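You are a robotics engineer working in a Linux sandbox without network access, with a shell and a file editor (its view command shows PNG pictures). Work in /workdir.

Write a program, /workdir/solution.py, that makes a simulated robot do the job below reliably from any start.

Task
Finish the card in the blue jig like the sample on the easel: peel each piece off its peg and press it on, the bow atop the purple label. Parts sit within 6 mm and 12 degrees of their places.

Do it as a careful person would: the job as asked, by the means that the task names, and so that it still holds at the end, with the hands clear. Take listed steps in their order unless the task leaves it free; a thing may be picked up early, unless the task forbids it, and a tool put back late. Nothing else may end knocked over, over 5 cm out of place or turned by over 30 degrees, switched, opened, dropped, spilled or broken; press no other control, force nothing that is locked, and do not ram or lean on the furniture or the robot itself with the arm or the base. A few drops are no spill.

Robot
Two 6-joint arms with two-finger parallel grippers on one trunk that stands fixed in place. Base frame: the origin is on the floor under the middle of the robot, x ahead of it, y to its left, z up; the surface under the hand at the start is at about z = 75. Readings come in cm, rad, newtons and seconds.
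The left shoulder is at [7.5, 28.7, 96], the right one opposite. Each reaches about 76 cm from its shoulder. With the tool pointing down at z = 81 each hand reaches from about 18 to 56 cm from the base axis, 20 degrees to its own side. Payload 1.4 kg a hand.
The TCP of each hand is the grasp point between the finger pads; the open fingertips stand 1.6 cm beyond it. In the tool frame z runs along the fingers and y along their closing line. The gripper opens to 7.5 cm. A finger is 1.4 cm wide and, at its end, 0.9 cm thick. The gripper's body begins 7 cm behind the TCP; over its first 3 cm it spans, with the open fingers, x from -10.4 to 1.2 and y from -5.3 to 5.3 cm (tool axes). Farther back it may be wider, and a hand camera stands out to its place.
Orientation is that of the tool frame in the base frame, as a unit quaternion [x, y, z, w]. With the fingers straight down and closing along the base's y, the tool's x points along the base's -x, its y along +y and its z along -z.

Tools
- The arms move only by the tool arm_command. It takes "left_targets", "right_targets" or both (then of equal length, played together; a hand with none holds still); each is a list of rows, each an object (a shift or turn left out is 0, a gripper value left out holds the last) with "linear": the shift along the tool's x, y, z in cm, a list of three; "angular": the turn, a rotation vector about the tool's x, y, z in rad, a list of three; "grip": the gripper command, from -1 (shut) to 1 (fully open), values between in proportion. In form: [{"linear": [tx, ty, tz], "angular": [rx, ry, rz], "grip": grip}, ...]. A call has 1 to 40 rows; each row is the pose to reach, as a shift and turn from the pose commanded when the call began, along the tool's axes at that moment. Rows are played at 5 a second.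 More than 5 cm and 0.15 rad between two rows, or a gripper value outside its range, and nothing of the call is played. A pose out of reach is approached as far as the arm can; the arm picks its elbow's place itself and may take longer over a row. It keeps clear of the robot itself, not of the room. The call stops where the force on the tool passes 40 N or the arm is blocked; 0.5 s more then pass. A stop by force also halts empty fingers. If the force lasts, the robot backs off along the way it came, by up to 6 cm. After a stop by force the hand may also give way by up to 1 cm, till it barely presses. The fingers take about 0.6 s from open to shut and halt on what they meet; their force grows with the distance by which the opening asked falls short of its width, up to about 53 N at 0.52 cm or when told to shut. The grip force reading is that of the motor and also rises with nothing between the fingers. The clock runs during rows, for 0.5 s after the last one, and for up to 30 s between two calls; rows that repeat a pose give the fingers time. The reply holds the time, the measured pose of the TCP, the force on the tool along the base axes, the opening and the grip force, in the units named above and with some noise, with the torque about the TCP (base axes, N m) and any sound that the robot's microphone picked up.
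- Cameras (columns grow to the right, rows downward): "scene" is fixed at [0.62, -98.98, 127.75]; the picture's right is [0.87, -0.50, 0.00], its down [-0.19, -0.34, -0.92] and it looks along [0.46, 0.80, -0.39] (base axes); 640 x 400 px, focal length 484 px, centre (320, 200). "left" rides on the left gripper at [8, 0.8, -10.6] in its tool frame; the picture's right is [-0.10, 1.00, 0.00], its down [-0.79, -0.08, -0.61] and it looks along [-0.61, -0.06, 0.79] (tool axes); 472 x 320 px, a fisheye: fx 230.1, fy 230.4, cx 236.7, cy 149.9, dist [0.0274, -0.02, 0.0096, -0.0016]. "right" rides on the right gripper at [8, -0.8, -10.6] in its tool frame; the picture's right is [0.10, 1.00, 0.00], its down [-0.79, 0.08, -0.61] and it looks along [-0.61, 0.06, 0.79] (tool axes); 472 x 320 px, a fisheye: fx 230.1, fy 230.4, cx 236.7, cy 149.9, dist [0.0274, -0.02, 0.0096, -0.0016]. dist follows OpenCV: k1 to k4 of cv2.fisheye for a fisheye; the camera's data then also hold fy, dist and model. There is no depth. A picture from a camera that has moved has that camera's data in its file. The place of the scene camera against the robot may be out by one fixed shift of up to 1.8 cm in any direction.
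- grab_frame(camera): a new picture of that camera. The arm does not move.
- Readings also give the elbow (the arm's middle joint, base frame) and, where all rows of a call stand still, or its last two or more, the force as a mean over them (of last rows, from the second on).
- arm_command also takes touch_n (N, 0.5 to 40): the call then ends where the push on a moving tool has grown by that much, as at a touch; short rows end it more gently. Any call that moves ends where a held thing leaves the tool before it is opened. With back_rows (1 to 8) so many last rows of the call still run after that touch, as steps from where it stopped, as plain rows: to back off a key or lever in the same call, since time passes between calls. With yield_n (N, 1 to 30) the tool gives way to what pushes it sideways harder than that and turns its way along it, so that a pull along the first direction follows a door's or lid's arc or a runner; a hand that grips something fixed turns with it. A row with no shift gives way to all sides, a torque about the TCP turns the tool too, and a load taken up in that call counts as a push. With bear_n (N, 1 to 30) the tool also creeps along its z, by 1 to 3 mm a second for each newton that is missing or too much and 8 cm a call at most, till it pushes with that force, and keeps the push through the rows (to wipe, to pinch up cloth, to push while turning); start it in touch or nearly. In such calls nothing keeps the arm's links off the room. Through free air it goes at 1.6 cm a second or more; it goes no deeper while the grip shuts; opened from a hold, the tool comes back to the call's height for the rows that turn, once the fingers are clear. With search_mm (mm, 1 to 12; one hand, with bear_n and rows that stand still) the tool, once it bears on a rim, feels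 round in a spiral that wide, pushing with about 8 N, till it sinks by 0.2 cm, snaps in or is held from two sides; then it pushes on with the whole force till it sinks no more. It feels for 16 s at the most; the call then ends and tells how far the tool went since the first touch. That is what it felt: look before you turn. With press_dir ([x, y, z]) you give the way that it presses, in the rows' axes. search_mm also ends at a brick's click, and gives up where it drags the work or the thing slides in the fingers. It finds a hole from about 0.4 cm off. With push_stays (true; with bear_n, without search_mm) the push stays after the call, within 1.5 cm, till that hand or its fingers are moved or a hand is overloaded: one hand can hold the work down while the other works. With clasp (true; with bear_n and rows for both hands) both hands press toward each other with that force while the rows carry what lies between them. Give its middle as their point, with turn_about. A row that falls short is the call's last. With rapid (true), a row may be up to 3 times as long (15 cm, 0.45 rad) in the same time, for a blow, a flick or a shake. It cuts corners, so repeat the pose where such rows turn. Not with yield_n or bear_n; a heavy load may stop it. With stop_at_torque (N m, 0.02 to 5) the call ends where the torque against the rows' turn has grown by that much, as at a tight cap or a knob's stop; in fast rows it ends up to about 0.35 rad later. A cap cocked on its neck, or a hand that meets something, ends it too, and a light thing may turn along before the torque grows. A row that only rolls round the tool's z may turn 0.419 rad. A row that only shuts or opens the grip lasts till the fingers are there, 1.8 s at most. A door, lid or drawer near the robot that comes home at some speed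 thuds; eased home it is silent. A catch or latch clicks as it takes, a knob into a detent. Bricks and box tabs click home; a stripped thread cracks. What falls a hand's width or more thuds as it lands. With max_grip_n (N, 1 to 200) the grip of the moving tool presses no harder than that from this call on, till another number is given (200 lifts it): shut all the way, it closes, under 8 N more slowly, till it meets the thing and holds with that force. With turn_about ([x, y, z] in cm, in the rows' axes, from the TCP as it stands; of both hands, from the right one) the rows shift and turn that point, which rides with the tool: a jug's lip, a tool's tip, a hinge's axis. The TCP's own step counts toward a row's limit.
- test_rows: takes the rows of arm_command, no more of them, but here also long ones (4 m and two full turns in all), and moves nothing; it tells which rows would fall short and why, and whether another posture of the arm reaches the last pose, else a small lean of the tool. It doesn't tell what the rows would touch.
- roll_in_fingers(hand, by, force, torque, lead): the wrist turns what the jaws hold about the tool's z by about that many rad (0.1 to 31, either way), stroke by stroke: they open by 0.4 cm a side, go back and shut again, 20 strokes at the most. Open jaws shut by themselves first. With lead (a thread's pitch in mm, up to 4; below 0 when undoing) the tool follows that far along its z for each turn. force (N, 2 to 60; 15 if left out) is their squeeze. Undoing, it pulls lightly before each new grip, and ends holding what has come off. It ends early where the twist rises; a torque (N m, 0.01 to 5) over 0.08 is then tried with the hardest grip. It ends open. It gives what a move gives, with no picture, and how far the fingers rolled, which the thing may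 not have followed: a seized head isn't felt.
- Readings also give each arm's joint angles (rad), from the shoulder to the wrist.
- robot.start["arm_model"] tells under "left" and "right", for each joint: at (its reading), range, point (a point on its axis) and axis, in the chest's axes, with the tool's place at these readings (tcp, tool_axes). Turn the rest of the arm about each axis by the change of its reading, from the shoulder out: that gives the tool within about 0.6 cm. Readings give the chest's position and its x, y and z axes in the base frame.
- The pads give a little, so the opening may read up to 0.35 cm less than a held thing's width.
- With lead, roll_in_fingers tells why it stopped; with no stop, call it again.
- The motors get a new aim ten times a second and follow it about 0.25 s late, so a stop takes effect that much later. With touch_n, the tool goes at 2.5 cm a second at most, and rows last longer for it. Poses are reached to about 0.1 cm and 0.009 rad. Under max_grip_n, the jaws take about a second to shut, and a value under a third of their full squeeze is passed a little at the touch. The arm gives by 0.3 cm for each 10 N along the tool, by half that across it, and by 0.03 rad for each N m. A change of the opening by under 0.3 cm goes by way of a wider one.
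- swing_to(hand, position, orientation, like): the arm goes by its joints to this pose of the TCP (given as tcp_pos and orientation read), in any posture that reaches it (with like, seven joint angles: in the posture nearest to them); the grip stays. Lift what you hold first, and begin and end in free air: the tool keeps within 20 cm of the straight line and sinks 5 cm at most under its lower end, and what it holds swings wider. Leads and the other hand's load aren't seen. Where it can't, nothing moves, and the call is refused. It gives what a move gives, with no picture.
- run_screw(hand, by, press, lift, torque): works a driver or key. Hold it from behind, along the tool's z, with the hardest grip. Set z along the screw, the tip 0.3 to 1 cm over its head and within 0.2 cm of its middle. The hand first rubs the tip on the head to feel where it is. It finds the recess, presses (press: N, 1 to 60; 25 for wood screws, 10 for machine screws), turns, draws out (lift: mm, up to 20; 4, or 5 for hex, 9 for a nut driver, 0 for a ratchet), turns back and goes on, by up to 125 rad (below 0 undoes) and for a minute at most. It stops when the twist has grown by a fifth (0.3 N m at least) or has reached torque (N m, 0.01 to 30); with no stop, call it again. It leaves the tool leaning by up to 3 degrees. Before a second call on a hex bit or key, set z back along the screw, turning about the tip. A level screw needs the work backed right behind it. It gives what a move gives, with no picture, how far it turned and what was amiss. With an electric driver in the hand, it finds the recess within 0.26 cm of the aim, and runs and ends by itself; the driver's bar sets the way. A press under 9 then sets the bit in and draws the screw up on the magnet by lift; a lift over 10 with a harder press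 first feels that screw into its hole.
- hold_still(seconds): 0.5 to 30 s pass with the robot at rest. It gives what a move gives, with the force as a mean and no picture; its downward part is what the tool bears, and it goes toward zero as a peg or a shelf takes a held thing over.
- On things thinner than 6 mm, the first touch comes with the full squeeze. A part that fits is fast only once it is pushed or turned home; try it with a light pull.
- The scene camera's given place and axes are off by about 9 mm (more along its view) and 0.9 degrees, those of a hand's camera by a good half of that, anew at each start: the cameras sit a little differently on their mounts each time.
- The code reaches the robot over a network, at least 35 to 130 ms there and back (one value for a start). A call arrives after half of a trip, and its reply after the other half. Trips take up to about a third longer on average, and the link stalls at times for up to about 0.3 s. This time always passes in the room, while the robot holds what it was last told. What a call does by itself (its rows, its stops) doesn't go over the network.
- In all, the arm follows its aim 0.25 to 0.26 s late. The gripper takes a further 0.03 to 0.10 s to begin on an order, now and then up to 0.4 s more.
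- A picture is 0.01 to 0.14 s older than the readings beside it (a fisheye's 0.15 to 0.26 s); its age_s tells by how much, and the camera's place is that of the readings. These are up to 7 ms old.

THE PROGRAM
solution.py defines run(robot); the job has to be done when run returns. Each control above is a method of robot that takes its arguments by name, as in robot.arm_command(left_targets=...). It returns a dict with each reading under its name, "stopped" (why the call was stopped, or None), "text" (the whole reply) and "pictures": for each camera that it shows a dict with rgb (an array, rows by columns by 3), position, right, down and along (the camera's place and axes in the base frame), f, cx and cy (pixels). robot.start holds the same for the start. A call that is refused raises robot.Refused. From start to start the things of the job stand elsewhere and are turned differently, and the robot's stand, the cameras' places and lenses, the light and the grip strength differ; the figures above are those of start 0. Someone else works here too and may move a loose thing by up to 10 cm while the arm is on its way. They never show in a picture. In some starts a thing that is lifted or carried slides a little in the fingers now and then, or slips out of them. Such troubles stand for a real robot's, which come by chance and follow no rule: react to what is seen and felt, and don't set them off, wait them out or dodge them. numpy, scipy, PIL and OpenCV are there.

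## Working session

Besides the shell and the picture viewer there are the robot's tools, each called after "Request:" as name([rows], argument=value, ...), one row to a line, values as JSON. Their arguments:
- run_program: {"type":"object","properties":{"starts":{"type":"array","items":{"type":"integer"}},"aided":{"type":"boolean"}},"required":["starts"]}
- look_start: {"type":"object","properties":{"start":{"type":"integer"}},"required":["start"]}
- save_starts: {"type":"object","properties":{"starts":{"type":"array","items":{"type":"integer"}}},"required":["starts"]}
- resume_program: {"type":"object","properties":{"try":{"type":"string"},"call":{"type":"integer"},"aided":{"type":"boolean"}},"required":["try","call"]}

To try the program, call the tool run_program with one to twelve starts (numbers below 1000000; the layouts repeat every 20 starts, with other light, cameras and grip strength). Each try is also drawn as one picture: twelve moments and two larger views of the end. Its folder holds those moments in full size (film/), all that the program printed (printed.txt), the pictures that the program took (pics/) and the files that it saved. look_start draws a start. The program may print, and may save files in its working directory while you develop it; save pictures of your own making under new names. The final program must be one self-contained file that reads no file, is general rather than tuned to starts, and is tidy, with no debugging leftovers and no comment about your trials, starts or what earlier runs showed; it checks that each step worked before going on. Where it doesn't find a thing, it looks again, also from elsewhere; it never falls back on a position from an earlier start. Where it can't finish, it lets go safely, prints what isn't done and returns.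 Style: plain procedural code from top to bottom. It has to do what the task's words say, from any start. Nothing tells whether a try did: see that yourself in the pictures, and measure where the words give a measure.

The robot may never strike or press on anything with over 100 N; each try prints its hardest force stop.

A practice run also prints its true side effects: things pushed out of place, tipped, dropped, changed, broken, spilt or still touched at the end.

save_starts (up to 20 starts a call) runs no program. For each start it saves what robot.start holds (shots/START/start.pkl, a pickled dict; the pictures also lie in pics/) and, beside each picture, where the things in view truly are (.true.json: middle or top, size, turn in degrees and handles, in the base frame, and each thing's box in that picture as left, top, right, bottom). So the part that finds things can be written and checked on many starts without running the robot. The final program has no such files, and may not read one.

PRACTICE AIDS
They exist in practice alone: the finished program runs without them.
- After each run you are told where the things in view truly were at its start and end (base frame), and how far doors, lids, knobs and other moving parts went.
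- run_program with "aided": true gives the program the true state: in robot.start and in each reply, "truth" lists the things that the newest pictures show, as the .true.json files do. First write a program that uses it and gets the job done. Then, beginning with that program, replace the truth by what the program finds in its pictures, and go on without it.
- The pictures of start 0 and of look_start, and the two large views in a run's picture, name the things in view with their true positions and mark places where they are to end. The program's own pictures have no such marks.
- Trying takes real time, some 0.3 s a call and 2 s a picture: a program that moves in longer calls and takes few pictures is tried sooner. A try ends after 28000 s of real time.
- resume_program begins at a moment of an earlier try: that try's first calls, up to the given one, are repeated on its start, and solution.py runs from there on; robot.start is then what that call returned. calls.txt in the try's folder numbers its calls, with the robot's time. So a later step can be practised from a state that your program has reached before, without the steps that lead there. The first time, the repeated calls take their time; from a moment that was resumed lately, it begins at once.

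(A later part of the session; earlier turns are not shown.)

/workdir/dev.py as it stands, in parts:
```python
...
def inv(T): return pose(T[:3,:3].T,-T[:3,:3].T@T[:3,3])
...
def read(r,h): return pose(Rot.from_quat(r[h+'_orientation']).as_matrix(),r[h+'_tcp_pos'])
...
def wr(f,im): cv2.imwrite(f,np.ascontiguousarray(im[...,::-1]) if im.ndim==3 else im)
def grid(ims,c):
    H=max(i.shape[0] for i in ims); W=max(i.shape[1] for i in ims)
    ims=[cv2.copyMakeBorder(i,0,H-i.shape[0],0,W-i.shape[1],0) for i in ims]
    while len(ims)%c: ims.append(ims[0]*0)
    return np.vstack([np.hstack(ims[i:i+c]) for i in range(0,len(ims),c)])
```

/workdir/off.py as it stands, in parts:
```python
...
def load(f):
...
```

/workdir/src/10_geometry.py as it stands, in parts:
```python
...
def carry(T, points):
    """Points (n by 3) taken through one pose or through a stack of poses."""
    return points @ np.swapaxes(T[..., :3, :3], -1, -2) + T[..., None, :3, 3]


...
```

```bash
cd /workdir && cat src/45_pieces.py src/50_survey.py src/60_find.py
```

```text
# ---------------------------------------------------------------- the pieces
# A piece's frame lies in the middle of its printed face, with x to its right and y to its top.

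def mirrored(half):
    return np.array(half + [(-x, y) for x, y in half[::-1]], float)


BAT = mirrored([(0.15, 0.78), (0.42, 1.25), (0.45, 0.41), (0.76, 0.5), (1.28, 1.22), (1.93, 0.74), (2.21, -0.39),
                (1.79, -0.2), (1.42, -0.78), (1.01, -0.5), (0.64, -1.05), (0.41, -0.92), (0.2, -1.22)])
BOW = mirrored([(0.3, 0.58), (1.5, 0.95), (1.65, 0.95), (1.65, -0.07), (0.7, -0.05), (1.52, -0.52), (1.17, -0.6),
                (1.1, -0.96), (0.35, -0.1)])
BANNER = mirrored([(2.45, 0.79), (2.15, 0), (2.45, -0.79)])

# In the order of work: coloured parts, white border, thickness, height of the face, and place (x, y, on what).
PIECES = {
    "pumpkin": ({"orange": oval(0, -1.58, 1.72, 1.14), "lilac": oval(-0.09, 0.29, 1.27, 0.84),
                 "green": oval(0, 1.62, 0.87, 0.64)}, 0.18, 0.4, 0.4, (-2.66, -3.16, [])),
    "banner": ({"orange": BANNER}, 0.03, 0.4, 0.4, (2.04, -4.84, [])),
    "bat": ({"navy": BAT}, 0.17, 0.4, 0.4, (2.04, -1.89, [])),
    "moon": ({"yellow": oval(0, 0, 2.93, 2.93)}, 0.02, 0.4, 0.4, (0.16, 3.19, [])),
    "label": ({"purple": oval(0, 0, 1.78, 1.78)}, 0.02, 0.4, 0.4, (0.56, 2.9, ["moon"])),
    "bow": ({"dark": BOW}, 0.05, 0.8, 0.28, (0.56, 3.83, ["moon", "label"]))}
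ROUND = ("moon", "label")

# Where the others can be gripped: the turn of the closing line from the piece's y (degrees), and the offset across it.
GRIPS = {"pumpkin": [(90, -1.4), (0, 0)], "banner": [(0, 0), (0, -1.2), (0, 1.2), (90, 0)],
         "bat": [(90, -0.1), (0, 0)], "bow": [(90, 0.2), (0, 0)]}

# Lettering that tells which way up a piece lies: top left corner, cell size (below 0 for dark ink), and ink.
LETTERING = {
    "label": ((-1.0, 0.2), 0.08, [
        "                          ",
        "   ...            .+      ",
        "  .+++           .#+.     ",
        " .++++.          +#+      ",
        " .+++..... .  ...##+.     ",
        " .+#++###+++++#+####++..  ",
        ".+..+##################+. ",
        ".#+.+##++######+##++###+. ",
        " ++.+#+......+.......##.  ",
        " ....++             .++   ",
        "     ..             ...   ",
        "                          ",
        "              ...         ",
        "              +#.         ",
        "         .   .##.         ",
        "        ...  +#+   .      ",
        "  .....++.++.###..++++.   ",
        " .++++#+#++#####++#####.  ",
        " .+##+++#+#############.  ",
        " .+++...++++++...++.+++   ",
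        "                          "]),
    "banner": ((-1.8, 0.24), -0.06, [
        "                           ..             ...                ",
        " ... .... .++. .+.  ..   .++++......+....++##+.+++..++...+.  ",
        " .++.+++..+##+.+++ .++. .+#++#++++++##++++###++###+.+##++#+  ",
        " .#####+.+###+.+#+ .++...#+..+#+########++###++###..+#####+  ",
        " .######++####++#+ .++..+#+..+#++#######+++#+.+##+..+#####+  ",
        " .##++##+#####++#+..+#+.+#+++++.+#######+.+#++++#++.+#####+  ",
        " .++..+++#+++#++##+++#++.+##+++..+#+++#+..+#+..+#+..++.+##+  ",
        "  ... ..........++++.+.. ..++.   .......  .++.........  .+.  ",
        "                 ..                                          "])}


def grips_of(name, outline):
    """Frames with y along a closing line, and for each the piece's width there and a cost."""
    rim = (outline + np.linspace(0, 1, 40)[:, None, None] * (np.roll(outline, -1, 0) - outline)).reshape(-1, 3)
    ways = [(angle, 0, 0) for angle in range(0, 180, 15)] if name in ROUND else \
        [(angle + skew, offset, abs(skew) / 8 + abs(offset) / 3) for angle, offset in GRIPS[name] for skew in (0, -14, 14)]
    grips = []
    for angle, offset, cost in ways:
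        frame = flat(0, 0, 0, np.radians(angle))
        local = carry(inv(frame), rim)
        span = local[np.abs(local[:, 0] - offset) < 0.7, 1]
        grips += [(frame @ flat(offset, (span.min() + span.max()) / 2, 0, half), np.ptp(span), cost) for half in (0, np.pi)]
    return [np.array(column) for column in zip(*grips)]


def new_piece(name):
    parts, border, thick, face, (x, y, base) = PIECES[name]
    grid = lattice(*2 * [np.linspace(-3.6, 3.6, 73)])
    depth = {colour: np.array([[cv2.pointPolygonTest(np.float32(outline), (p[0], p[1]), True) for p in row]
                               for row in grid], np.float32) for colour, outline in parts.items()}
    corners = np.concatenate([*parts.values(), [(0.1, 2.75), (1.6, -0.28)] if name == "pumpkin" else [(0, 0)]])
    hull = cv2.convexHull(np.float32(corners[:, None] + oval(0, 0, border, border)).reshape(-1, 2))
    hull = cv2.approxPolyDP(hull, 0.02, True)[:, 0]
    outline = np.c_[hull, np.zeros(len(hull))]
    goal = flat(x, y, PLATES[0][3] + sum(PIECES[below][2] for below in base) + face)
    return {"name": name, "grid": grid, "depth": depth, "outline": outline, "thick": thick, "face": face, "base": base,
            "grips": grips_of(name, outline), "goal": goal, "pose": None, "pressed": False, "tries": 0, "failed": []}


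def colour_maps(w, view):
    """For each colour, how surely each pixel shows it; under "table", which pixels count."""
    if "maps" not in view:
        tints = tint(cv2.GaussianBlur(view["image"], (0, 0), 0.5))
        odds = np.array([np.exp(-((tints - tint(np.minimum(view["gain"] * rgb, 255))) ** 2).sum(-1) / 0.02)
                         for rgb in COLOURS.values()])
        maps = dict(zip(COLOURS, odds / (odds.sum(0) + 1e-3)))
        view["maps"] = dict(maps, dark=maps["black"] + maps["card"], navy=maps["navy"] + 0.7 * maps["black"],
                            table=np.float32(table_pixels(w, view)))
    return view["maps"]


def spot(w, view, piece, middle, reach):
    """The best match of a piece in the view, in a level area round a middle: score (up to 1) and pose."""
    maps = colour_maps(w, view)
    points = lattice(*(np.arange(m - r - 3.6, m + r + 3.7, 0.2) for m, r in zip(middle, reach)), middle[2])
    pixels = project(view, view["camera"], points)
    shown = sample(maps["table"], pixels)
    planes = {colour: sample(maps[colour], pixels) for colour in piece["depth"]}
    places = points[18:-18, 18:-18]
    allowed = height_at(w["fixed"], places) == height_at(w["ground"], places)
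    for other in w["pieces"].values():
        if other is not piece and other["pose"] is not None and other["name"] == "pumpkin":
            allowed &= np.linalg.norm((places - carry(other["pose"], np.array([[0, -1.2, 0]])))[..., :2], axis=-1) > 1.8
    best = (-1.0, None)
    for yaw in [0] if piece["name"] in ROUND else np.arange(0, 360, 12):
        score, turning = 0, cv2.getRotationMatrix2D((36, 36), -yaw, 1)
        for colour, depth in piece["depth"].items():
            depth = cv2.warpAffine(depth, turning, (73, 73), borderValue=-1)[::2, ::2]
            inside, ring = np.float32(depth > 0), np.float32((depth < -0.1) & (depth > -0.7))
            score += cv2.matchTemplate(planes[colour] * shown, inside / inside.sum(), cv2.TM_CCORR)
            score -= cv2.matchTemplate(planes[colour] * (0.8 + 0.7 * shown), ring / ring.sum(), cv2.TM_CCORR)
        _, value, _, (column, row) = cv2.minMaxLoc(score * allowed / len(planes))
        if value > best[0]:
            best = (value, flat(*places[row, column], np.radians(yaw)))
    return best


def fit_piece(w, views, piece, prior, spread, blurs=(0.3, 0.12)):
    """The pose that lays a piece on its colours in all the views; spread is the prior's, in the piece's axes.

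    Also gives, for each view, the share of the piece's rim that is in sight and how well that part matches."""
    x = np.zeros(7)
    for blur in blurs:
        terms, step = [], 1 + (blur > 0.2)
        for view in views:
            maps = colour_maps(w, view)
            sigma = 0.8 * blur * view["f"] / np.linalg.norm(view["camera"][:3, 3] - prior[:3, 3])
            table = cv2.GaussianBlur(maps["table"], (0, 0), sigma)
            for colour, depth in piece["depth"].items():
                rim = np.abs(depth[::step, ::step]) < 2 * blur + 0.1
                points = piece["grid"][::step, ::step][rim]
                seen = cv2.GaussianBlur(maps[colour] * maps["table"], (0, 0), sigma) / (table + 1e-3)
                pixels = project(view, view["camera"], carry(prior @ nudge(np.eye(4), x[:6]), points)[None])
                terms.append((view, seen, points, depth[::step, ::step][rim], sample(table, pixels)[0] > 0.7))

        def misses(x):
            T = prior @ nudge(np.eye(4), x[:6])
            return [shown * (map_coordinates(seen, project(view, view["camera"], carry(T, points)).T[::-1], order=1)
                             - ndtr((depth + x[6]) / blur)) for view, seen, points, depth, shown in terms]

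        x = least_squares(lambda x: np.r_[0.25 * soft(np.concatenate(misses(x)), 0.3), x / [*spread, 0.05]], x,
                          max_nfev=12).x
    sums = np.array([(len(term[4]), term[4].sum(), (miss ** 2).sum()) for term, miss in zip(terms, misses(x))])
    total, shown, wrong = sums.reshape(len(views), -1, 3).sum(1).T
    return prior @ nudge(np.eye(4), x[:6]), shown / total, 1 - (wrong + 1) / (0.4 * shown + 1)


def lettering_match(view, piece, poses):
    """How well the lettering matches the view (-1 to 1) at each of the poses, allowing for small shifts."""
    (left, top), cell, rows = LETTERING[piece["name"]]
    ink = np.float32([[np.sign(cell) * " .+#".index(c) for c in row] for row in rows])
    points = lattice(left + abs(cell) * np.arange(-2, ink.shape[1] + 2), top - abs(cell) * np.arange(-2, len(ink) + 2))
    green = np.ascontiguousarray(view["image"][..., 1])
    patches = [sample(green, project(view, view["camera"], points @ T[:3, :3].T + T[:3, 3])) for T in poses]
    return np.array([cv2.matchTemplate(patch, ink, cv2.TM_CCOEFF_NORMED).max() for patch in patches])

# ---------------------------------------------------------------- looking round

def park(w, hand):
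    travel(w, hand, inv(w["station"]) @ pose(pointing_down(0.0), [32, 38 * HANDS[hand], TABLE_Z + 22]))
    w["at_work"].discard(hand)


def take_turn(w, hand):
    """Clear the other hand away before this one works."""
    for other in w["at_work"] - {hand}:
        park(w, other)
    w["at_work"].add(hand)


def look_at(w, point, distance, earlier=(), way=-UP):
    """Look at a point from the best viewpoint of either hand, well aside from earlier views. Gives the view or None."""
    yaw, lean, ahead = (a.ravel() for a in np.meshgrid(np.radians(np.arange(0, 360, 15)), LEANS, [0.26, 0.45]))
    R = pointing_down(yaw, lean)
    sight = (R @ np.c_[-np.sin(ahead), 0 * ahead, np.cos(ahead)][..., None])[..., 0]
    eye, options = point - distance * sight, []
    cost = 3 * np.maximum(0, np.arccos(sight @ way) - 0.35) + 3 * ahead + 6 * ~in_sight(w, eye, point - [0, 1.5, 0])
    cost += 20 * ~in_sight(w, eye, point)
    for view in earlier:
        line = point - view["camera"][:3, 3]
        cost += 10 * np.maximum(0, 0.6 - np.arccos(np.clip(sight @ line / np.linalg.norm(line), -1, 1)))
    for hand in HANDS:
        poses = pose(R, eye - R @ w["mount"][hand][:3, 3])
        turning = np.arccos(np.clip(R[:, :, 1] @ tips(w, hand)[:3, 1], -1, 1))
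        total = cost + effort(w, hand, poses) + 0.25 * turning + 1.5 * (hand not in w["at_work"])
        total[headroom(w, poses, hand) < 1.2] = np.inf
        options.append((total.min(), hand, poses[total.argmin()]))
    total, hand, goal = min(options, key=lambda option: option[0])
    if total == np.inf:
        return None
    take_turn(w, hand)
    travel(w, hand, goal)
    return look(w, hand)


def fitted_station(w, views):
    """The card's frame in the base frame, such that the fingertips were where the motors read them."""
    read = np.array([read_tips(w, v["hand"], v["q"])[0][:3, 3] for v in views])
    seen = np.array([v["tips"][:3, 3] for v in views])
    a, b = ((p - p.mean(0)) @ [1, 1j, 0] for p in (read, seen))
    yaw = np.angle((a * b.conj()).sum() + np.exp(1j * heading(w["station"])))
    return flat(*(read.mean(0) - spin(yaw) @ seen.mean(0) - SAG * UP), yaw)


def find_station(w):
    """Calibrate both cameras and find the card's frame. Gives the pictures taken, or None."""
    views = [as_view(w, hand, w["start"]) for hand in HANDS]
    for stops in FIRST_LOOKS:
        for hand, side in HANDS.items():
            for x, y, yaw in stops:
                glide(w, hand, pose(pointing_down(side * yaw), [x, side * y, TABLE_Z + 21]), 4.0)
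                rest(w, hand)
                views.append(snap(w, hand))
        if not all([calibrate_mount(w, hand, [v for v in views if v["hand"] == hand]) for hand in HANDS]):
            continue
        guesses = [guess_station(w, view) for view in views]
        order = np.argsort([-guess[0] for guess in guesses])
        w["station"], first = guesses[order[0]][1], views[order[0]]
        if place_view(w, first)["agree"] >= 200:
            for _ in range(2):
                w["station"] = fitted_station(w, [v for v in views if v.get("agree", 0) >= 100])
                w["fit"] = {hand: blank_fit() for hand in HANDS}
                for index in order:
                    place_view(w, views[index])
            if all(w["fit"][hand]["views"] for hand in HANDS):
                return views
        w["station"], w["fit"] = np.eye(4), {hand: blank_fit() for hand in HANDS}
    return None


def new_world(robot):
    return {"robot": robot, "start": robot.start, "reading": robot.start, "station": np.eye(4), "mount": {},
            "edges": station_edges(), "fit": {hand: blank_fit() for hand in HANDS},
            "load": {}, "at_work": set(HANDS), "searched": {}, "pieces": {name: new_piece(name) for name in PIECES}}



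# ---------------------------------------------------------------- finding the pieces

LOOSE = (0.3, 0.3, 0.3, 1.0, 1.0, 1.0)


def upright(views, piece, T):
    """The pose turned so that the piece's lettering reads right."""
    if piece["name"] not in LETTERING:
        return T
    poses = T @ flat(0, 0, 0, np.radians(np.arange(0, 360, 2 if piece["name"] in ROUND else 180)))
    return poses[sum(lettering_match(view, piece, poses) for view in views).argmax()]


def bedded(w, piece, T):
    """The pose, laid flat if the piece lies on level ground."""
    under = height_at(obstacles(w, piece), carry(T, piece["outline"] * np.linspace(0, 0.85, 6)[:, None, None]))
    level = under.max() + piece["face"]
    if np.mean(under > under.max() - 0.05) > 0.5 and abs(T[2, 3] - level) < 0.16 and \
            T[2, 2] > (0.94 if piece["name"] == "bow" else 0.993):
        return flat(T[0, 3], T[1, 3], level, heading(T))
    return T


def recognise(w, views, piece, areas):
    """The pose of a piece from all the views that show it within the areas (middle, reach), and those views."""
    spots = [(*spot(w, view, piece, *area), view) for view in views for area in areas]
    for score, T, view in sorted(spots, key=lambda found: -found[0])[:3]:
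        if score < 0.3:
            break
        T, shown, match = fit_piece(w, [view], piece, T, LOOSE[:5] + (0.3,))
        if shown[0] > 0.5 and match[0] > 0.8:
            T, shown, match = fit_piece(w, views, piece, T, LOOSE)
            good = [v for v, s, m in zip(views, shown, match) if s > 0.5 and m > 0.8]
            if good and len(good) < len(views):
                T = fit_piece(w, good, piece, T, LOOSE)[0]
            if good:
                return bedded(w, piece, upright(good, piece, T)), good
    return None, []


def find_missing(w, views):
    """Look through the views for the pieces whose places are not known."""
    areas = [((20, 6, 0.7), (32, 19)), ((22, 0, PEG_TOP + 0.4), (9, 6))]
    for piece in w["pieces"].values():
        if piece["pose"] is None:
            piece["pose"] = recognise(w, views, piece, areas)[0]
    redraw(w)
    return all(piece["pose"] is not None for piece in w["pieces"].values())


def search(w):
    """Look over the work area until every piece is found."""
    views = []
    for x, y in SURVEY:
        point = np.array([x, y, 0.0])
        view = look_at(w, point, 24, w["searched"].setdefault((x, y), []))
        if view:
            w["searched"][x, y].append({"camera": view["camera"]})
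            views.append(view)
            if find_missing(w, views[-2:]):
                return


def keep_track(w, views, but):
    """Forget the places of pieces that the views show to be gone, and look for them in the same views."""
    for piece in w["pieces"].values():
        if piece is not but and piece["pose"] is not None and not piece["pressed"]:
            T, shown, match = fit_piece(w, views, piece, piece["pose"], LOOSE)
            if (match[shown > 0.5] > 0.8).sum() > 1:
                piece["pose"] = bedded(w, piece, T)
            elif (shown > 0.8).any() and not (match > 0.7).any():
                piece["pose"] = None
    find_missing(w, views)


def measure(w, piece):
    """Measure a piece from two sides. False if it is not where it was thought to be."""
    point, views = piece["pose"][:3, 3], []
    for _ in range(4):
        view = look_at(w, point, 17.5, views)
        if view is None:
            break
        views.append(view)
        piece["pose"], good = recognise(w, views[-3:], piece, [(point, (3, 3))])
        if len(good) > 1 or (not good and len(views) > 1):
            break
        point = point if piece["pose"] is None else piece["pose"][:3, 3]
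    found = bool(views) and piece["pose"] is not None
    if views:
        keep_track(w, views[-2:], piece)
    return found
```

```bash
cd /workdir && cat src/70_plan.py src/80_act.py src/logbot.py src/collect.py off.py build.sh dev.py
```

```text
# ---------------------------------------------------------------- planning a grasp

def rise(heights, poses, gaps):
    """How far the poses must rise for the fingers to be free at all these gaps."""
    return np.max([-clearance(heights, poses, finger_points(g)).min(-1) for g in gaps], 0).clip(0)


def grasps(piece, at, heights):
    """The ways to grip a piece at a pose: tool pose, width, opening, whether the tips meet the ground, and cost."""
    frames, widths, costs = piece["grips"]
    tilted = at[2, 2] < 0.995
    index, lean, along, spare = (a.ravel() for a in np.meshgrid(np.arange(len(frames)), LEANS,
                                                                [1, 0] if tilted else [1], [1.3, 0.7]))
    frames, width = at @ frames[index], widths[index]
    slope = np.arcsin(frames[:, 2, 1])
    R = spin(np.arctan2(-frames[:, 0, 1], frames[:, 1, 1])) @ turn(np.outer(slope * along, [1, 0, 0])) @ pointing_down(0, lean)
    corner = 0.45 * np.clip(lean / 0.35, -1, 1)
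    underside = frames[:, :3, 3] - piece["face"] * at[:3, 2]
    poses = pose(R, underside - corner[:, None] * R[:, :, 0] - 0.2 * UP)
    skewed = width / 2 * np.abs(np.sin(slope)) * (1 - along)
    poses[:, 2, 3] -= skewed
    opening = np.minimum(width + spare, FULL_GAP)
    lift = rise(heights, poses, [opening, width])
    poses[:, 2, 3] += lift
    bite = piece["thick"] + 0.2 - np.maximum(0, lift - 0.2 * np.abs(np.sin(lean)))
    cost = costs[index] + 3 * np.abs(lean) + 1.0 * (spare < 1) + 12 * np.maximum(0, 0.4 - bite) + 3 * skewed + 2 * np.abs(slope)
    keep = bite > 0.24
    return {"pose": poses[keep], "width": width[keep], "opening": opening[keep], "grounded": lift[keep] > 0.03,
            "cost": cost[keep]}


def releases(w, hand, held, width, places, heights):
    """For each hold (the piece in the tool's axes) and each place: the tool's pose, the fall left, and the cost."""
    poses = places @ inv(held)[:, None]
    width = np.broadcast_to(width[:, None], poses.shape[:2])
    fall = rise(heights, poses, [width, width + 0.7])
    poses[..., 2, 3] += fall
    return poses, fall, effort(w, hand, poses) + 4 * fall + 20 * np.maximum(0, fall - 0.6)


def goals(piece):
    return piece["goal"] @ flat(0, 0, 0, np.radians(np.arange(0, 360, 20 if piece["name"] == "moon" else 360)))


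def waiting_places(w, piece, heights):
    """Free, level places beside the card where a piece can be gripped anew, and the cost of going on from each."""
    radius = np.linalg.norm(piece["outline"], axis=1).max() + 1.5
    points = lattice(np.arange(9, 42.0), np.arange(-8, 19.0)).reshape(-1, 3)
    around = height_at(heights, points[:, None] + np.concatenate([np.c_[oval(0, 0, r, r), np.zeros(48)]
                                                                  for r in np.linspace(0, radius, 8)]))
    points[:, 2] = around.max(1) + piece["face"]
    points = points[(np.ptp(around, axis=1) < 0.05) & (around.max(1) < 0.7)]
    spots = []
    for point in points[np.argsort(np.linalg.norm(carry(w["station"], points)[:, :2] - [36, 0], axis=1))]:
        if len(spots) < 8 and all(np.linalg.norm(point - other) > 5 for other in spots):
            spots.append(point)
    places = np.array([flat(*point, yaw) for point in spots for yaw in np.radians(np.arange(0, 360, 30))]).reshape(-1, 4, 4)
    level = flat(0, 0, piece["face"])
    ways = grasps(piece, level, np.zeros(MAP_SHAPE))
    held, onward = inv(ways["pose"]) @ level, 14 + 0.1 * places[:, 0, 3]
    for hand in HANDS:
        cost = ways["cost"] + releases(w, hand, held, ways["width"], goals(piece), heights)[2].min(1)
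        for i in np.argsort(cost)[:8]:
            if cost[i] < 14:
                onward = np.minimum(onward, cost[i] + effort(w, hand, places @ inv(held[i])))
    return places, onward


def best_delivery(w, piece, options, heights, ready):
    """Among options (hand, holds, widths, costs), the cheapest way to the goal or else to a waiting place."""
    best = {"cost": np.inf}
    for final in (True, False) if ready else (False,):
        if best["cost"] < 7:
            break
        places, onward = (goals(piece), 0) if final else waiting_places(w, piece, heights)
        for hand, held, width, cost in options:
            order = np.argsort(cost)[:1500 // max(1, len(places))]
            order = order[cost[order] < np.inf]
            if len(order) and len(places):
                poses, fall, total = releases(w, hand, held[order], width[order], places, heights)
                total += cost[order, None] + onward + (0 if final else 4)
                total[fall > (0.75 if final else 1.5)] = np.inf
                i, j = np.unravel_index(total.argmin(), total.shape)
                if total[i, j] < best["cost"]:
                    best = {"cost": total[i, j], "hand": hand, "index": order[i], "place": places[j], "final": final,
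                            "fall": fall[i, j]}
    return best if best["cost"] < np.inf else None


def choose_grasp(w, piece, ready):
    """The hand and the grasp that bring a piece nearest to its goal, or None."""
    heights = widened(obstacles(w, piece), 0.15)
    ways = grasps(piece, piece["pose"], heights)
    if not len(ways["cost"]):
        return None
    options = []
    for hand in HANDS:
        cost = ways["cost"] + effort(w, hand, ways["pose"])
        for failed_hand, failed in piece["failed"]:
            miss = difference(ways["pose"], failed)
            alike = (np.linalg.norm(miss[:, :3], axis=1) < 0.4) & (np.linalg.norm(miss[:, 3:], axis=1) < 1.5)
            cost += 3 * alike * (hand == failed_hand)
        options.append((hand, inv(ways["pose"]) @ piece["pose"], ways["width"], cost))
    best = best_delivery(w, piece, options, heights, ready)
    return best and dict(best, **{key: values[best["index"]] for key, values in ways.items() if key != "cost"})


# ---------------------------------------------------------------- taking, laying and pressing

def lift(w, hand, height, step=0.6):
    return glide(w, hand, above(w, hand, tips(w, hand), height), step)


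def back_off(w, hand):
    """Rise clear of the work and open the hand."""
    lift(w, hand, 3.2)
    set_gap(w, hand, FULL_GAP)


def touch_down(w, hand, goal, beyond):
    """Sink to a pose, or up to so far beyond it, until the tool touches. Gives how far above the pose it rests."""
    for force in (4, 8):
        here = tips(w, hand)
        stopped = glide(w, hand, raised(here, goal[2, 3] - beyond - here[2, 3]), 0.15, touch_n=force)
        height = tips(w, hand)[2, 3] - goal[2, 3]
        if not stopped or height < 0.15:
            break
    return height


def hover_over(w, hand, piece, grasp):
    """Come down over a piece in stages, aiming anew at each. Gives the grasp's pose, or None if the piece is not there."""
    goal = grasp["pose"]
    if not travel(w, hand, above(w, hand, goal, 3.2)):
        return None
    set_gap(w, hand, grasp["opening"])
    for height in (1.5, 0.8):
        view = look(w, hand)
        T, shown, match = fit_piece(w, [view], piece, piece["pose"], (0.005, 0.005, 0.2, 0.6, 0.6, 0.01))
        if match[0] < 0.75 or np.linalg.norm(T[:3, 3] - piece["pose"][:3, 3]) > 0.6:
            return None
        goal, piece["pose"] = T @ inv(piece["pose"]) @ goal, T
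        glide(w, hand, above(w, hand, goal, height), 0.6)
    return goal if settle(w, hand, above(w, hand, goal, 0.7)) else None


def in_hand(w, hand, piece, held):
    """The held piece in the tool's axes, as the hand's camera sees it; None if it is gone."""
    if not holds(w, hand):
        return None
    view = look(w, hand)
    T, shown, match = fit_piece(w, [view], piece, view["tips"] @ held, (0.03, 0.03, 0.3, 0.6, 0.6, 0.03), (0.5, 0.25, 0.12))
    if piece["name"] == "label":
        T = upright([view], piece, T)
    if match[0] > 0.7:
        held = inv(view["tips"]) @ T
    w["load"][hand] = carry(held, piece["outline"] * [[[1]], [[0.5]]] - piece["face"] * UP).reshape(-1, 3)
    return held


def pick(w, piece, grasp):
    """Grip a piece and lift it. Gives its pose in the tool's axes, or None."""
    hand = grasp["hand"]
    take_turn(w, hand)
    goal = hover_over(w, hand, piece, grasp)
    if goal is not None and touch_down(w, hand, goal, 0.5 if grasp["grounded"] else 0.1) < 0.3:
        set_gap(w, hand, 0, GRIP_N)
        if 0.4 * grasp["width"] < gap(w, hand) < grasp["width"] + 0.5:
            held = inv(tips(w, hand)) @ piece["pose"]
            lift(w, hand, 2.2, 0.4)
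            held = in_hand(w, hand, piece, held)
            if held is not None:
                return held
        set_gap(w, hand, grasp["opening"])
    piece["failed"].append((hand, grasp["pose"]))
    back_off(w, hand)
    return None


def put_down(w, hand, piece, held, way):
    """Carry the piece to a place, set it down there and let go. False if it could not be brought there."""
    heights, place = widened(obstacles(w, piece), 0.15), way["place"]

    def aim():
        if piece["name"] == "moon":
            turning = heading(way["place"] @ inv(way["held"])) - heading(way["place"] @ inv(held))
            return place @ flat(0, 0, 0, turning) @ inv(held)
        return place @ inv(held)

    way["held"] = held
    if not travel(w, hand, above(w, hand, aim(), way["fall"] + 2.0)):
        return False
    for height in (1.0, 0.55):
        held = in_hand(w, hand, piece, held)
        if held is None:
            return False
        glide(w, hand, above(w, hand, aim(), way["fall"] + height), 0.5)
    if not settle(w, hand, above(w, hand, aim(), way["fall"] + 0.5)):
        return False
    touch_down(w, hand, raised(aim(), way["fall"]), 0.35)
    lift(w, hand, 0.15 + 0.2 * (way["fall"] > 0.25))
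    set_gap(w, hand, gap(w, hand) + 0.8)
    piece["pose"] = raised(tips(w, hand) @ held, -way["fall"])
    return True


def move_piece(w, piece, ready):
    """Take a piece to its goal if it is ready for it and in reach, or else to a waiting place."""
    grasp = choose_grasp(w, piece, ready)
    if grasp is None:
        return
    held, hand = pick(w, piece, grasp), grasp["hand"]
    if held is None:
        return
    origin, piece["pose"] = piece["pose"], None
    redraw(w)
    heights = widened(obstacles(w), 0.15)
    option = (hand, held[None], np.array([gap(w, hand) + 0.1]), np.zeros(1))
    ways = [best_delivery(w, piece, [option], heights, ready), {"place": origin, "fall": 0.0}]
    if not any(way and holds(w, hand) and put_down(w, hand, piece, held, way) for way in ways) and holds(w, hand):
        touch_down(w, hand, raised(tips(w, hand), -tips(w, hand)[2, 3]), 0)
        set_gap(w, hand, gap(w, hand) + 0.8)
    w["load"].pop(hand, None)
    back_off(w, hand)
    redraw(w)


def misplacement(piece):
    """How far a piece is from its goal: cm and degrees."""
    miss = difference(piece["pose"], piece["goal"])
    return np.linalg.norm(miss[3:]), np.degrees(np.linalg.norm(miss[:2 if piece["name"] == "moon" else 3]))


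def press(w, piece):
    """Press a piece on with the shut fingertips. True if they bore on it."""
    top = piece["pose"][:3, 3] + (piece["thick"] - piece["face"]) * UP
    yaw, lean = (a.ravel() for a in np.meshgrid(np.radians(np.arange(0, 360, 15)), LEANS[1:-1]))
    R = pointing_down(yaw, lean)
    poses = pose(R, top - 0.45 * np.clip(lean / 0.35, -1, 1)[:, None] * R[:, :, 0])
    costs = {hand: effort(w, hand, poses) + 4 * np.abs(lean) + 2 * (hand not in w["at_work"]) for hand in HANDS}
    hand = min(HANDS, key=lambda hand: costs[hand].min())
    goal = poses[costs[hand].argmin()]
    take_turn(w, hand)
    if not travel(w, hand, above(w, hand, goal, 2.5)):
        return False
    look(w, hand)
    set_gap(w, hand, 0.1, 10)
    glide(w, hand, raised(goal, 1.0), 0.6)
    bore = settle(w, hand, raised(goal, 0.6)) and touch_down(w, hand, goal, 0.5) < 0.3
    if bore:
        down = tips(w, hand)[:3, :3].T @ -UP
        bore = not command(w, hand, [{}] * 20, bear_n=PRESS_N, press_dir=down.tolist())
    back_off(w, hand)
    return bore


def in_the_way(piece, other):
    """Whether the other piece lies on the piece's goal or within a finger's width of it."""
    goal = carry(piece["goal"], piece["outline"])[:, None, :2] + oval(0, 0, 1.2, 1.2)
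    outline = carry(other["pose"], other["outline"])[:, :2]
    return cv2.intersectConvexConvex(cv2.convexHull(np.float32(goal).reshape(-1, 2)), np.float32(outline))[0] > 0


def next_piece(w):
    """The piece to work on, and whether its goal is ready for it."""
    pieces = w["pieces"]
    loose = [p for p in pieces.values() if not p["pressed"] and p["pose"] is not None and p["tries"] < TRIES]
    for piece in loose:
        if all(pieces[name]["pressed"] for name in piece["base"]):
            blocking = [p for p in loose if p is not piece and in_the_way(piece, p)]
            if not blocking or misplacement(piece)[0] < 0.5:
                return piece, True
            first = blocking[0]
            return first, not first["base"] and not any(p is not first and in_the_way(first, p) for p in loose)
    return None, False


def check_card(w):
    """Look the pressed pieces over again; those out of place are to be done anew. True if all are in place."""
    views = []
    for _ in range(2):
        views += filter(None, [look_at(w, np.array([0, 0.5, 1.2]), 21, views)])
    for piece in w["pieces"].values():
        if piece["pressed"] and views:
            T, shown, match = fit_piece(w, views, piece, piece["pose"], (0.01, 0.01, 0.3, 1, 1, 0.1))
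            piece["pose"] = upright(views, piece, T)
            distance, angle = misplacement(piece)
            if match.max() < 0.6:
                piece["pose"] = None
            piece["pressed"] = match.max() > 0.6 and distance < 0.5 and angle < 10
    return all(piece["pressed"] for piece in w["pieces"].values())


def finish_card(w):
    searches = 0
    while True:
        if any(piece["pose"] is None for piece in w["pieces"].values()) and searches < 6:
            searches += 1
            search(w)
        piece, ready = next_piece(w)
        if piece is None:
            if check_card(w) or (next_piece(w)[0] is None and searches >= 6):
                return
            searches += next_piece(w)[0] is None
            continue
        piece["tries"] += 1
        if not measure(w, piece):
            continue
        distance, angle = misplacement(piece)
        slack = 1 if piece["tries"] < 6 else 1.5
        if ready and distance < 0.3 * slack and angle < 6 * slack:
            piece["pressed"] = press(w, piece)
        else:
            move_piece(w, piece, ready)


def run(robot):
    w = new_world(robot)
    if find_station(w):
        draw_maps(w)
        redraw(w)
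        finish_card(w)
        for hand in sorted(w["at_work"]):
            park(w, hand)
    left = [name for name, piece in w["pieces"].items() if not piece["pressed"]]
    print("Not done: " + ", ".join(left) if left else "All six pieces are pressed on in their places.")

import pickle, sys, time, functools, traceback
NAMES={'moon':'moon sticker','label':'round label sticker','pumpkin':'pumpkin sticker','bat':'bat sticker','banner':'banner sticker','bow':'ribbon bow'}
np.set_printoptions(precision=2,suppress=True,linewidth=220)
def say(*a):
    with open('log.txt','a') as f: print(*a,file=f)
def show(T):
    if T is None: return 'None'
    return '(%.2f %.2f %.2f y%.0f t%.0f)'%(*T[:3,3],np.degrees(heading(T)),np.degrees(np.arccos(min(1,abs(T[2,2])))))
class LogBot:
    def __init__(s,robot):
        s.r=robot; s.truth={}; s.n=0; s.upd(robot.start); s.w=None
    def upd(s,r):
        for t in r.get('truth') or []: s.truth[t['name']]=t
    def true(s,n):
        t=s.truth.get(NAMES[n]); c=s.truth.get('bare black card')
        if not t or not c: return ''
        p=np.array(t['centre'])-c['centre']
        return 'true(%.1f %.1f %.1f y%.0f t%.0f)'%(-p[1],p[0],t['centre'][2]-75,(t['yaw']+270)%360-180,t['tilt'])
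    def __getattr__(s,k): return getattr(s.r,k)
    def grab_frame(s,**k):
        r=s.r.grab_frame(**k); s.n+=1; s.upd(r); return r
    def hold_still(s,**k):
        r=s.r.hold_still(**k); s.n+=1; return r
    def arm_command(s,**k):
        r=s.r.arm_command(**k); s.n+=1; s.upd(r); h='left' if 'left_targets' in k else 'right'; rows=k[h+'_targets']
        extra=[l for l in r['text'].split('\n') if l and not l.startswith(('left_','right_','t:','chest','left joints','right joints','truth'))]
        q=np.array(r[h+'_joint angles']); T=true_tips(s.w,h,q)[0] if s.w else np.eye(4)
        say('    #%d'%s.n,h[0],'n%d'%len(rows),np.array(rows[-1].get('linear',[])),*['%s=%s'%(a[:5],b) for a,b in k.items() if 'targets' not in a and 'dir' not in a],'->',show(T),'F',np.round(r.get(h+'_mean force',r[h+'_contact_force'])).astype(int),'gap',r[h+'_finger_gap'],r[h+'_gripper_force'],(r['stopped'] or '')[:40],str(extra)[:200] if extra else '')
        return r
def wrap(name,before=None,after=None):
    f=globals()[name]
    def g(*a,**k):
        if before: before(*a,**k)
        r=f(*a,**k)
        if after: after(r,*a,**k)
        return r
    globals()[name]=g
VIEWS=[]
def _view(v,w,*a):
    v['n']=w['robot'].n
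    say('   look #%d'%v['n'],v['hand'][0],'agree %d/%d'%(v['agree'],v['enough']),show(v['tips']),'rest',w['fit'][v['hand']]['rest']*[57,57,57,1,1,1])
    VIEWS.append({k:(x.astype(np.uint8) if k=='free' else x) for k,x in v.items() if k not in('image','maps')})
_new=new_world
def new_world(robot):
    global WORLD
    bot=LogBot(robot); WORLD=w=_new(bot); bot.w=w; return w
wrap('look',None,_view)
wrap('find_station',None,lambda r,w:say('STATION',show(w['station']),r and [v['agree'] for v in r]))
wrap('search',lambda w:say('SEARCH',[n for n,p in w['pieces'].items() if p['pose'] is None]),lambda r,w:[say('  found',n,show(p['pose']),w['robot'].true(n)) for n,p in w['pieces'].items() if not p['pressed']])
wrap('measure',None,lambda r,w,p:say('MEASURE',p['name'],'try',p['tries'],r,show(p['pose']),w['robot'].true(p['name']),'miss %.2f %.0f'%misplacement(p) if r else '','#%d'%w['robot'].n))
wrap('choose_grasp',None,lambda g,w,p,ready:say('GRASP',p['name'],'ready',ready,g and '%s cost %.1f final %d fall %.2f w %.1f/%.1f gr %d lean %d %s'%(g['hand'],g['cost'],g['final'],g['fall'],g['width'],g['opening'],g['grounded'],np.degrees(np.arcsin(-g['pose'][2,0])),show(g['pose']))))
wrap('hover_over',None,lambda r,w,h,p,g:say('  hover',show(r),show(p['pose']),w['robot'].true(p['name'])))
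wrap('touch_down',None,lambda r,*a:say('  touch %.2f'%r))
wrap('in_hand',None,lambda r,w,h,p,held:say('  held',show(held),'->',show(r),'gap',gap(w,h),'at',show(None if r is None else tips(w,h)@r),w['robot'].true(p['name'])))
wrap('pick',None,lambda r,w,p,g:say('PICK',p['name'],'ok' if r is not None else 'FAILED','#%d'%w['robot'].n))
wrap('put_down',lambda w,h,p,held,way:say('  put to',show(way['place']),'fall %.2f'%way['fall']),lambda r,w,h,p,*a:say('PUT',p['name'],'ok' if r else 'FAILED',show(p['pose']),'#%d'%w['robot'].n))
wrap('press',None,lambda r,w,p:say('PRESS',p['name'],r,'#%d'%w['robot'].n))
wrap('travel',None,lambda r,w,h,g:r or say('  TRAVEL FAILED',h,show(g)))
wrap('check_card',None,lambda r,w:[say('CHECK',n,p['pressed'],show(p['pose']),w['robot'].true(n)) for n,p in w['pieces'].items()])
_fit=fit_piece
def fit_piece(w,views,piece,prior,spread,*a):
    r=_fit(w,views,piece,prior,spread,*a)
    if spread[0]<0.1: say('   fit',piece['name'],show(r[0]),r[1],r[2])
    return r
_run=run
def run(robot):
    t0=time.time()
    try: _run(robot)
    except BaseException: say('CRASH',traceback.format_exc()); raise
    finally:
        w=WORLD; say('END calls',w['robot'].n,'t',w['reading']['t'],'real %.0f'%(time.time()-t0))
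        pickle.dump(dict(views=VIEWS,**{k:w[k] for k in ('station','mount','fit')},start={k:v for k,v in robot.start.items() if k!='pictures'}),open('views.pkl','wb'))
def run(robot):
    w=new_world(robot); find_station(w); draw_maps(w); redraw(w); views=[]
    for _ in range(2):
        v=look_at(w,np.array([-15,4,7.]),24,views,np.array([-.45,.35,-.82])); views.append(v)
    t=w['robot'].truth; c=t['bare black card']['centre']
    pickle.dump(dict(views=VIEWS,truth=t,W=flat(c[0],c[1],75,-np.pi/2),**{k:w[k] for k in ('station','mount','fit')},start={k:v for k,v in robot.start.items() if k!='pictures'}),open('easel.pkl','wb'))
import sys,time,pickle,glob; sys.path.insert(0,'/workdir')
import dev
exec(''.join(open(f).read() for f in sorted(glob.glob('/workdir/src/[0-9]*.py'))))
np.set_printoptions(precision=2,suppress=True,linewidth=200)
NAMES={'moon':'moon sticker','label':'round label sticker','pumpkin':'pumpkin sticker','bat':'bat sticker','banner':'banner sticker','bow':'ribbon bow'}
def load(f):
    D=pickle.load(open(f,'rb'))
    w=dict(D,edges=station_edges(),load={},pieces={n:new_piece(n) for n in PIECES},at_work=set(),reading=D['start'])
    for v in D['views']:
        v['image']=v['rgb'].astype(np.float32); v['free']=v['free'].astype(np.float32)
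        if 'gain' not in v: v['gain']=picture_gain(v,v['camera'])
    w['true']={}
    for n,k in NAMES.items():
        t=D['truth'][k]; p=carry(inv(D['W']),np.array([t['centre']]))[0]
        w['true'][n]=(p,np.radians(t['yaw']+90),t['tilt'])
    return w
FILES=sorted(glob.glob('/workdir/runs/01[456]_*/data2.pkl'))[1:]
#!/bin/bash
cd /workdir; cat src/[0-9]*.py $( [ -n "$1" ] && echo src/logbot.py src/$1.py ) > solution.py; python -m py_compile solution.py
import numpy as np, pickle, cv2
from scipy.spatial.transform import Rotation as Rot

def pose(R,p):
    T=np.eye(4); T[:3,:3]=R; T[:3,3]=p; return T
def inv(T): return pose(T[:3,:3].T,-T[:3,:3].T@T[:3,3])
def rv(v): return Rot.from_rotvec(v).as_matrix()
def down(yaw=0,tilt=0,side=0):
    return rv([0,0,np.radians(yaw)])@np.diag([-1.,1,-1])@rv([0,-np.radians(tilt),0])@rv([np.radians(side),0,0])
def read(r,h): return pose(Rot.from_quat(r[h+'_orientation']).as_matrix(),r[h+'_tcp_pos'])
def fk(m,q):
    T=np.eye(4)
    for a,p,q0,qq in zip(m['axis'],m['point'],m['at'],q):
        R=rv(np.array(a)*(qq-q0)); T=T@pose(R,np.array(p)-R@np.array(p))
    T=T@pose(np.array(m['tool_axes']).T,m['tcp']); T[2,3]+=96; return T
class Bot:
    def __init__(s,robot):
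        s.r=robot; s.last=robot.start; s.log=[]; s.n=0; s.truth={}
        s.upd(robot.start)
    def upd(s,r):
        for t in r.get('truth') or []: s.truth[t['name']]=t
        if 't' in r: s.last=r
    def T(s,h): return read(s.last,h)
    def cmd(s,**k):
        r=s.r.arm_command(**k); s.upd(r); s.n+=1
        if r['stopped']: print('  stopped:',r['stopped'])
        return r
    def move(s,h,T,grip=None,step=3.,hold=1,**k):
        A=s.T(h); D=inv(A)@T; v=Rot.from_matrix(D[:3,:3]).as_rotvec()
        n=int(max(1,np.ceil(np.linalg.norm(D[:3,3])/step),np.ceil(np.linalg.norm(v)/0.14)))
        n=min(n,40-hold)
        rows=[{'linear':(D[:3,3]*min(1,i/n)).tolist(),'angular':(v*min(1,i/n)).tolist()} for i in range(1,n+1+hold)]
        if grip is not None: rows[0]['grip']=grip
        return s.cmd(**{h+'_targets':rows},**k)
    def grip(s,h,g,**k): return s.cmd(**{h+'_targets':[{'grip':g}]*2},**k)
    def snap(s,h,tag=''):
        r=s.r.grab_frame(camera=h); s.upd(r); s.n+=1
        p=dict(r['pictures'][h]); p.update(hand=h,tag=tag,call=s.n,truth=dict(s.truth))
        if h!='scene': p.update(T=s.T(h),q=s.last[h+'_joint angles'],gap=s.last[h+'_finger_gap'])
        s.log.append(p); return p
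    def save(s): pickle.dump((s.r.start,s.log),open('log.pkl','wb'))
    def show(s,h,tag=''):
        r=s.last; print(tag,r['t'],h,r[h+'_tcp_pos'],'F',r[h+'_contact_force'],r.get(h+'_mean force',''),'gap',r[h+'_finger_gap'],r[h+'_gripper_force'],r['stopped'] or '')

def campose(p): return pose(np.array([p['right'],p['down'],p['along']]).T,p['position'])
def project(p,X):
    r=np.hypot(X[...,0],X[...,1])+1e-9
    if 'dist' not in p: return np.stack([p['cx']+p['f']*X[...,0]/X[...,2],p['cy']+p['f']*X[...,1]/X[...,2]],-1)
    t=np.arctan2(r,X[...,2]); k=p['dist']; t2=t*t
    d=t*(1+t2*(k[0]+t2*(k[1]+t2*(k[2]+t2*k[3]))))/r
    return np.stack([p['cx']+p['f']*d*X[...,0],p['cy']+p['fy']*d*X[...,1]],-1)
def rays(p,uv):
    uv=np.asarray(uv,float); x=(uv[...,0]-p['cx'])/p['f']; y=(uv[...,1]-p['cy'])/p['fy']; d=np.hypot(x,y)+1e-9; t=d.copy(); k=p['dist']
    for _ in range(6):
        t2=t*t; t=d/(1+t2*(k[0]+t2*(k[1]+t2*(k[2]+t2*k[3]))))
    return np.stack([np.sin(t)*x/d,np.sin(t)*y/d,np.cos(t)],-1)
def apply(T,X): return X@T[:3,:3].T+T[:3,3]
def rect(p,C,P,w,h,res=20):
    "top view of the plane z=0 of frame P, x to the right, y up"
    u,v=np.meshgrid((np.arange(int(w*res))+.5)/res-w/2,h/2-(np.arange(int(h*res))+.5)/res)
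    uv=project(p,apply(inv(C)@P,np.stack([u,v,0*u],-1))).astype(np.float32)
    return cv2.remap(p['rgb'],uv[...,0],uv[...,1],cv2.INTER_CUBIC)
def wr(f,im): cv2.imwrite(f,np.ascontiguousarray(im[...,::-1]) if im.ndim==3 else im)
def grid(ims,c):
    H=max(i.shape[0] for i in ims); W=max(i.shape[1] for i in ims)
    ims=[cv2.copyMakeBorder(i,0,H-i.shape[0],0,W-i.shape[1],0) for i in ims]
    while len(ims)%c: ims.append(ims[0]*0)
    return np.vstack([np.hstack(ims[i:i+c]) for i in range(0,len(ims),c)])
```

```bash
cd /workdir && mkdir -p v && cat > /tmp/a.py <<'E'
exec(open('/workdir/off.py').read())
ims=[]
for f in sorted(glob.glob('/workdir/runs/020_*/easel.pkl')):
    D=pickle.load(open(f,'rb'))
    print(f,[ (v['hand'],v['agree'],v['enough'],v['camera'][:3,3]) for v in D['views']])
    for k,t in D['truth'].items():
        if 'easel' in k or 'sample' in k: print(k,carry(inv(D['W']),np.array([t['centre']]))[0],t['yaw'],t['size'])
    ims+=[v['rgb'] for v in D['views']]
dev.wr('/workdir/v/e.png',dev.grid(ims,4))
E
python /tmp/a.py
```

```text
/workdir/runs/020_start0/easel.pkl [('left', 206, np.float64(118.4), array([-12.12,  -7.74,  27.89])), ('left', 71, np.float64(44.400000000000006), array([ 1.42, -0.47, 23.99]))]
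sample easel [-18.   12.7   7.5] -76.0 [13.0, 12.2, 14.9]
/workdir/runs/020_start14/easel.pkl [('left', 212, np.float64(116.80000000000001), array([-11.91,  -7.58,  27.89])), ('left', 78, np.float64(46.800000000000004), array([-3.29,  3.92, 28.1 ]))]
sample easel [-15.3   8.7   7.5] -111.0 [13.0, 12.2, 14.9]
/workdir/runs/020_start16/easel.pkl [('left', 198, np.float64(115.2), array([-11.59,  -7.56,  28.05])), ('left', 88, np.float64(44.400000000000006), array([ 1.14, -0.03, 24.1 ]))]
sample easel [-19.7  -1.8   7.5] -105.0 [13.0, 12.2, 14.9]
/workdir/runs/020_start17/easel.pkl [('left', 180, np.float64(119.2), array([-11.69,  -7.49,  27.86])), ('left', 79, np.float64(44.800000000000004), array([ 1.25, -0.32, 23.8 ]))]
sample easel [-14.8  -1.6   7.5] -86.0 [13.0, 12.2, 14.9]
/workdir/runs/020_start5/easel.pkl [('left', 198, np.float64(120.4), array([-12.01,  -7.69,  28.05])), ('left', 71, np.float64(44.400000000000006), array([-0.33, -4.11, 24.07]))]
sample easel [-17.9   9.8   7.5] -124.0 [13.0, 12.2, 14.9]
```

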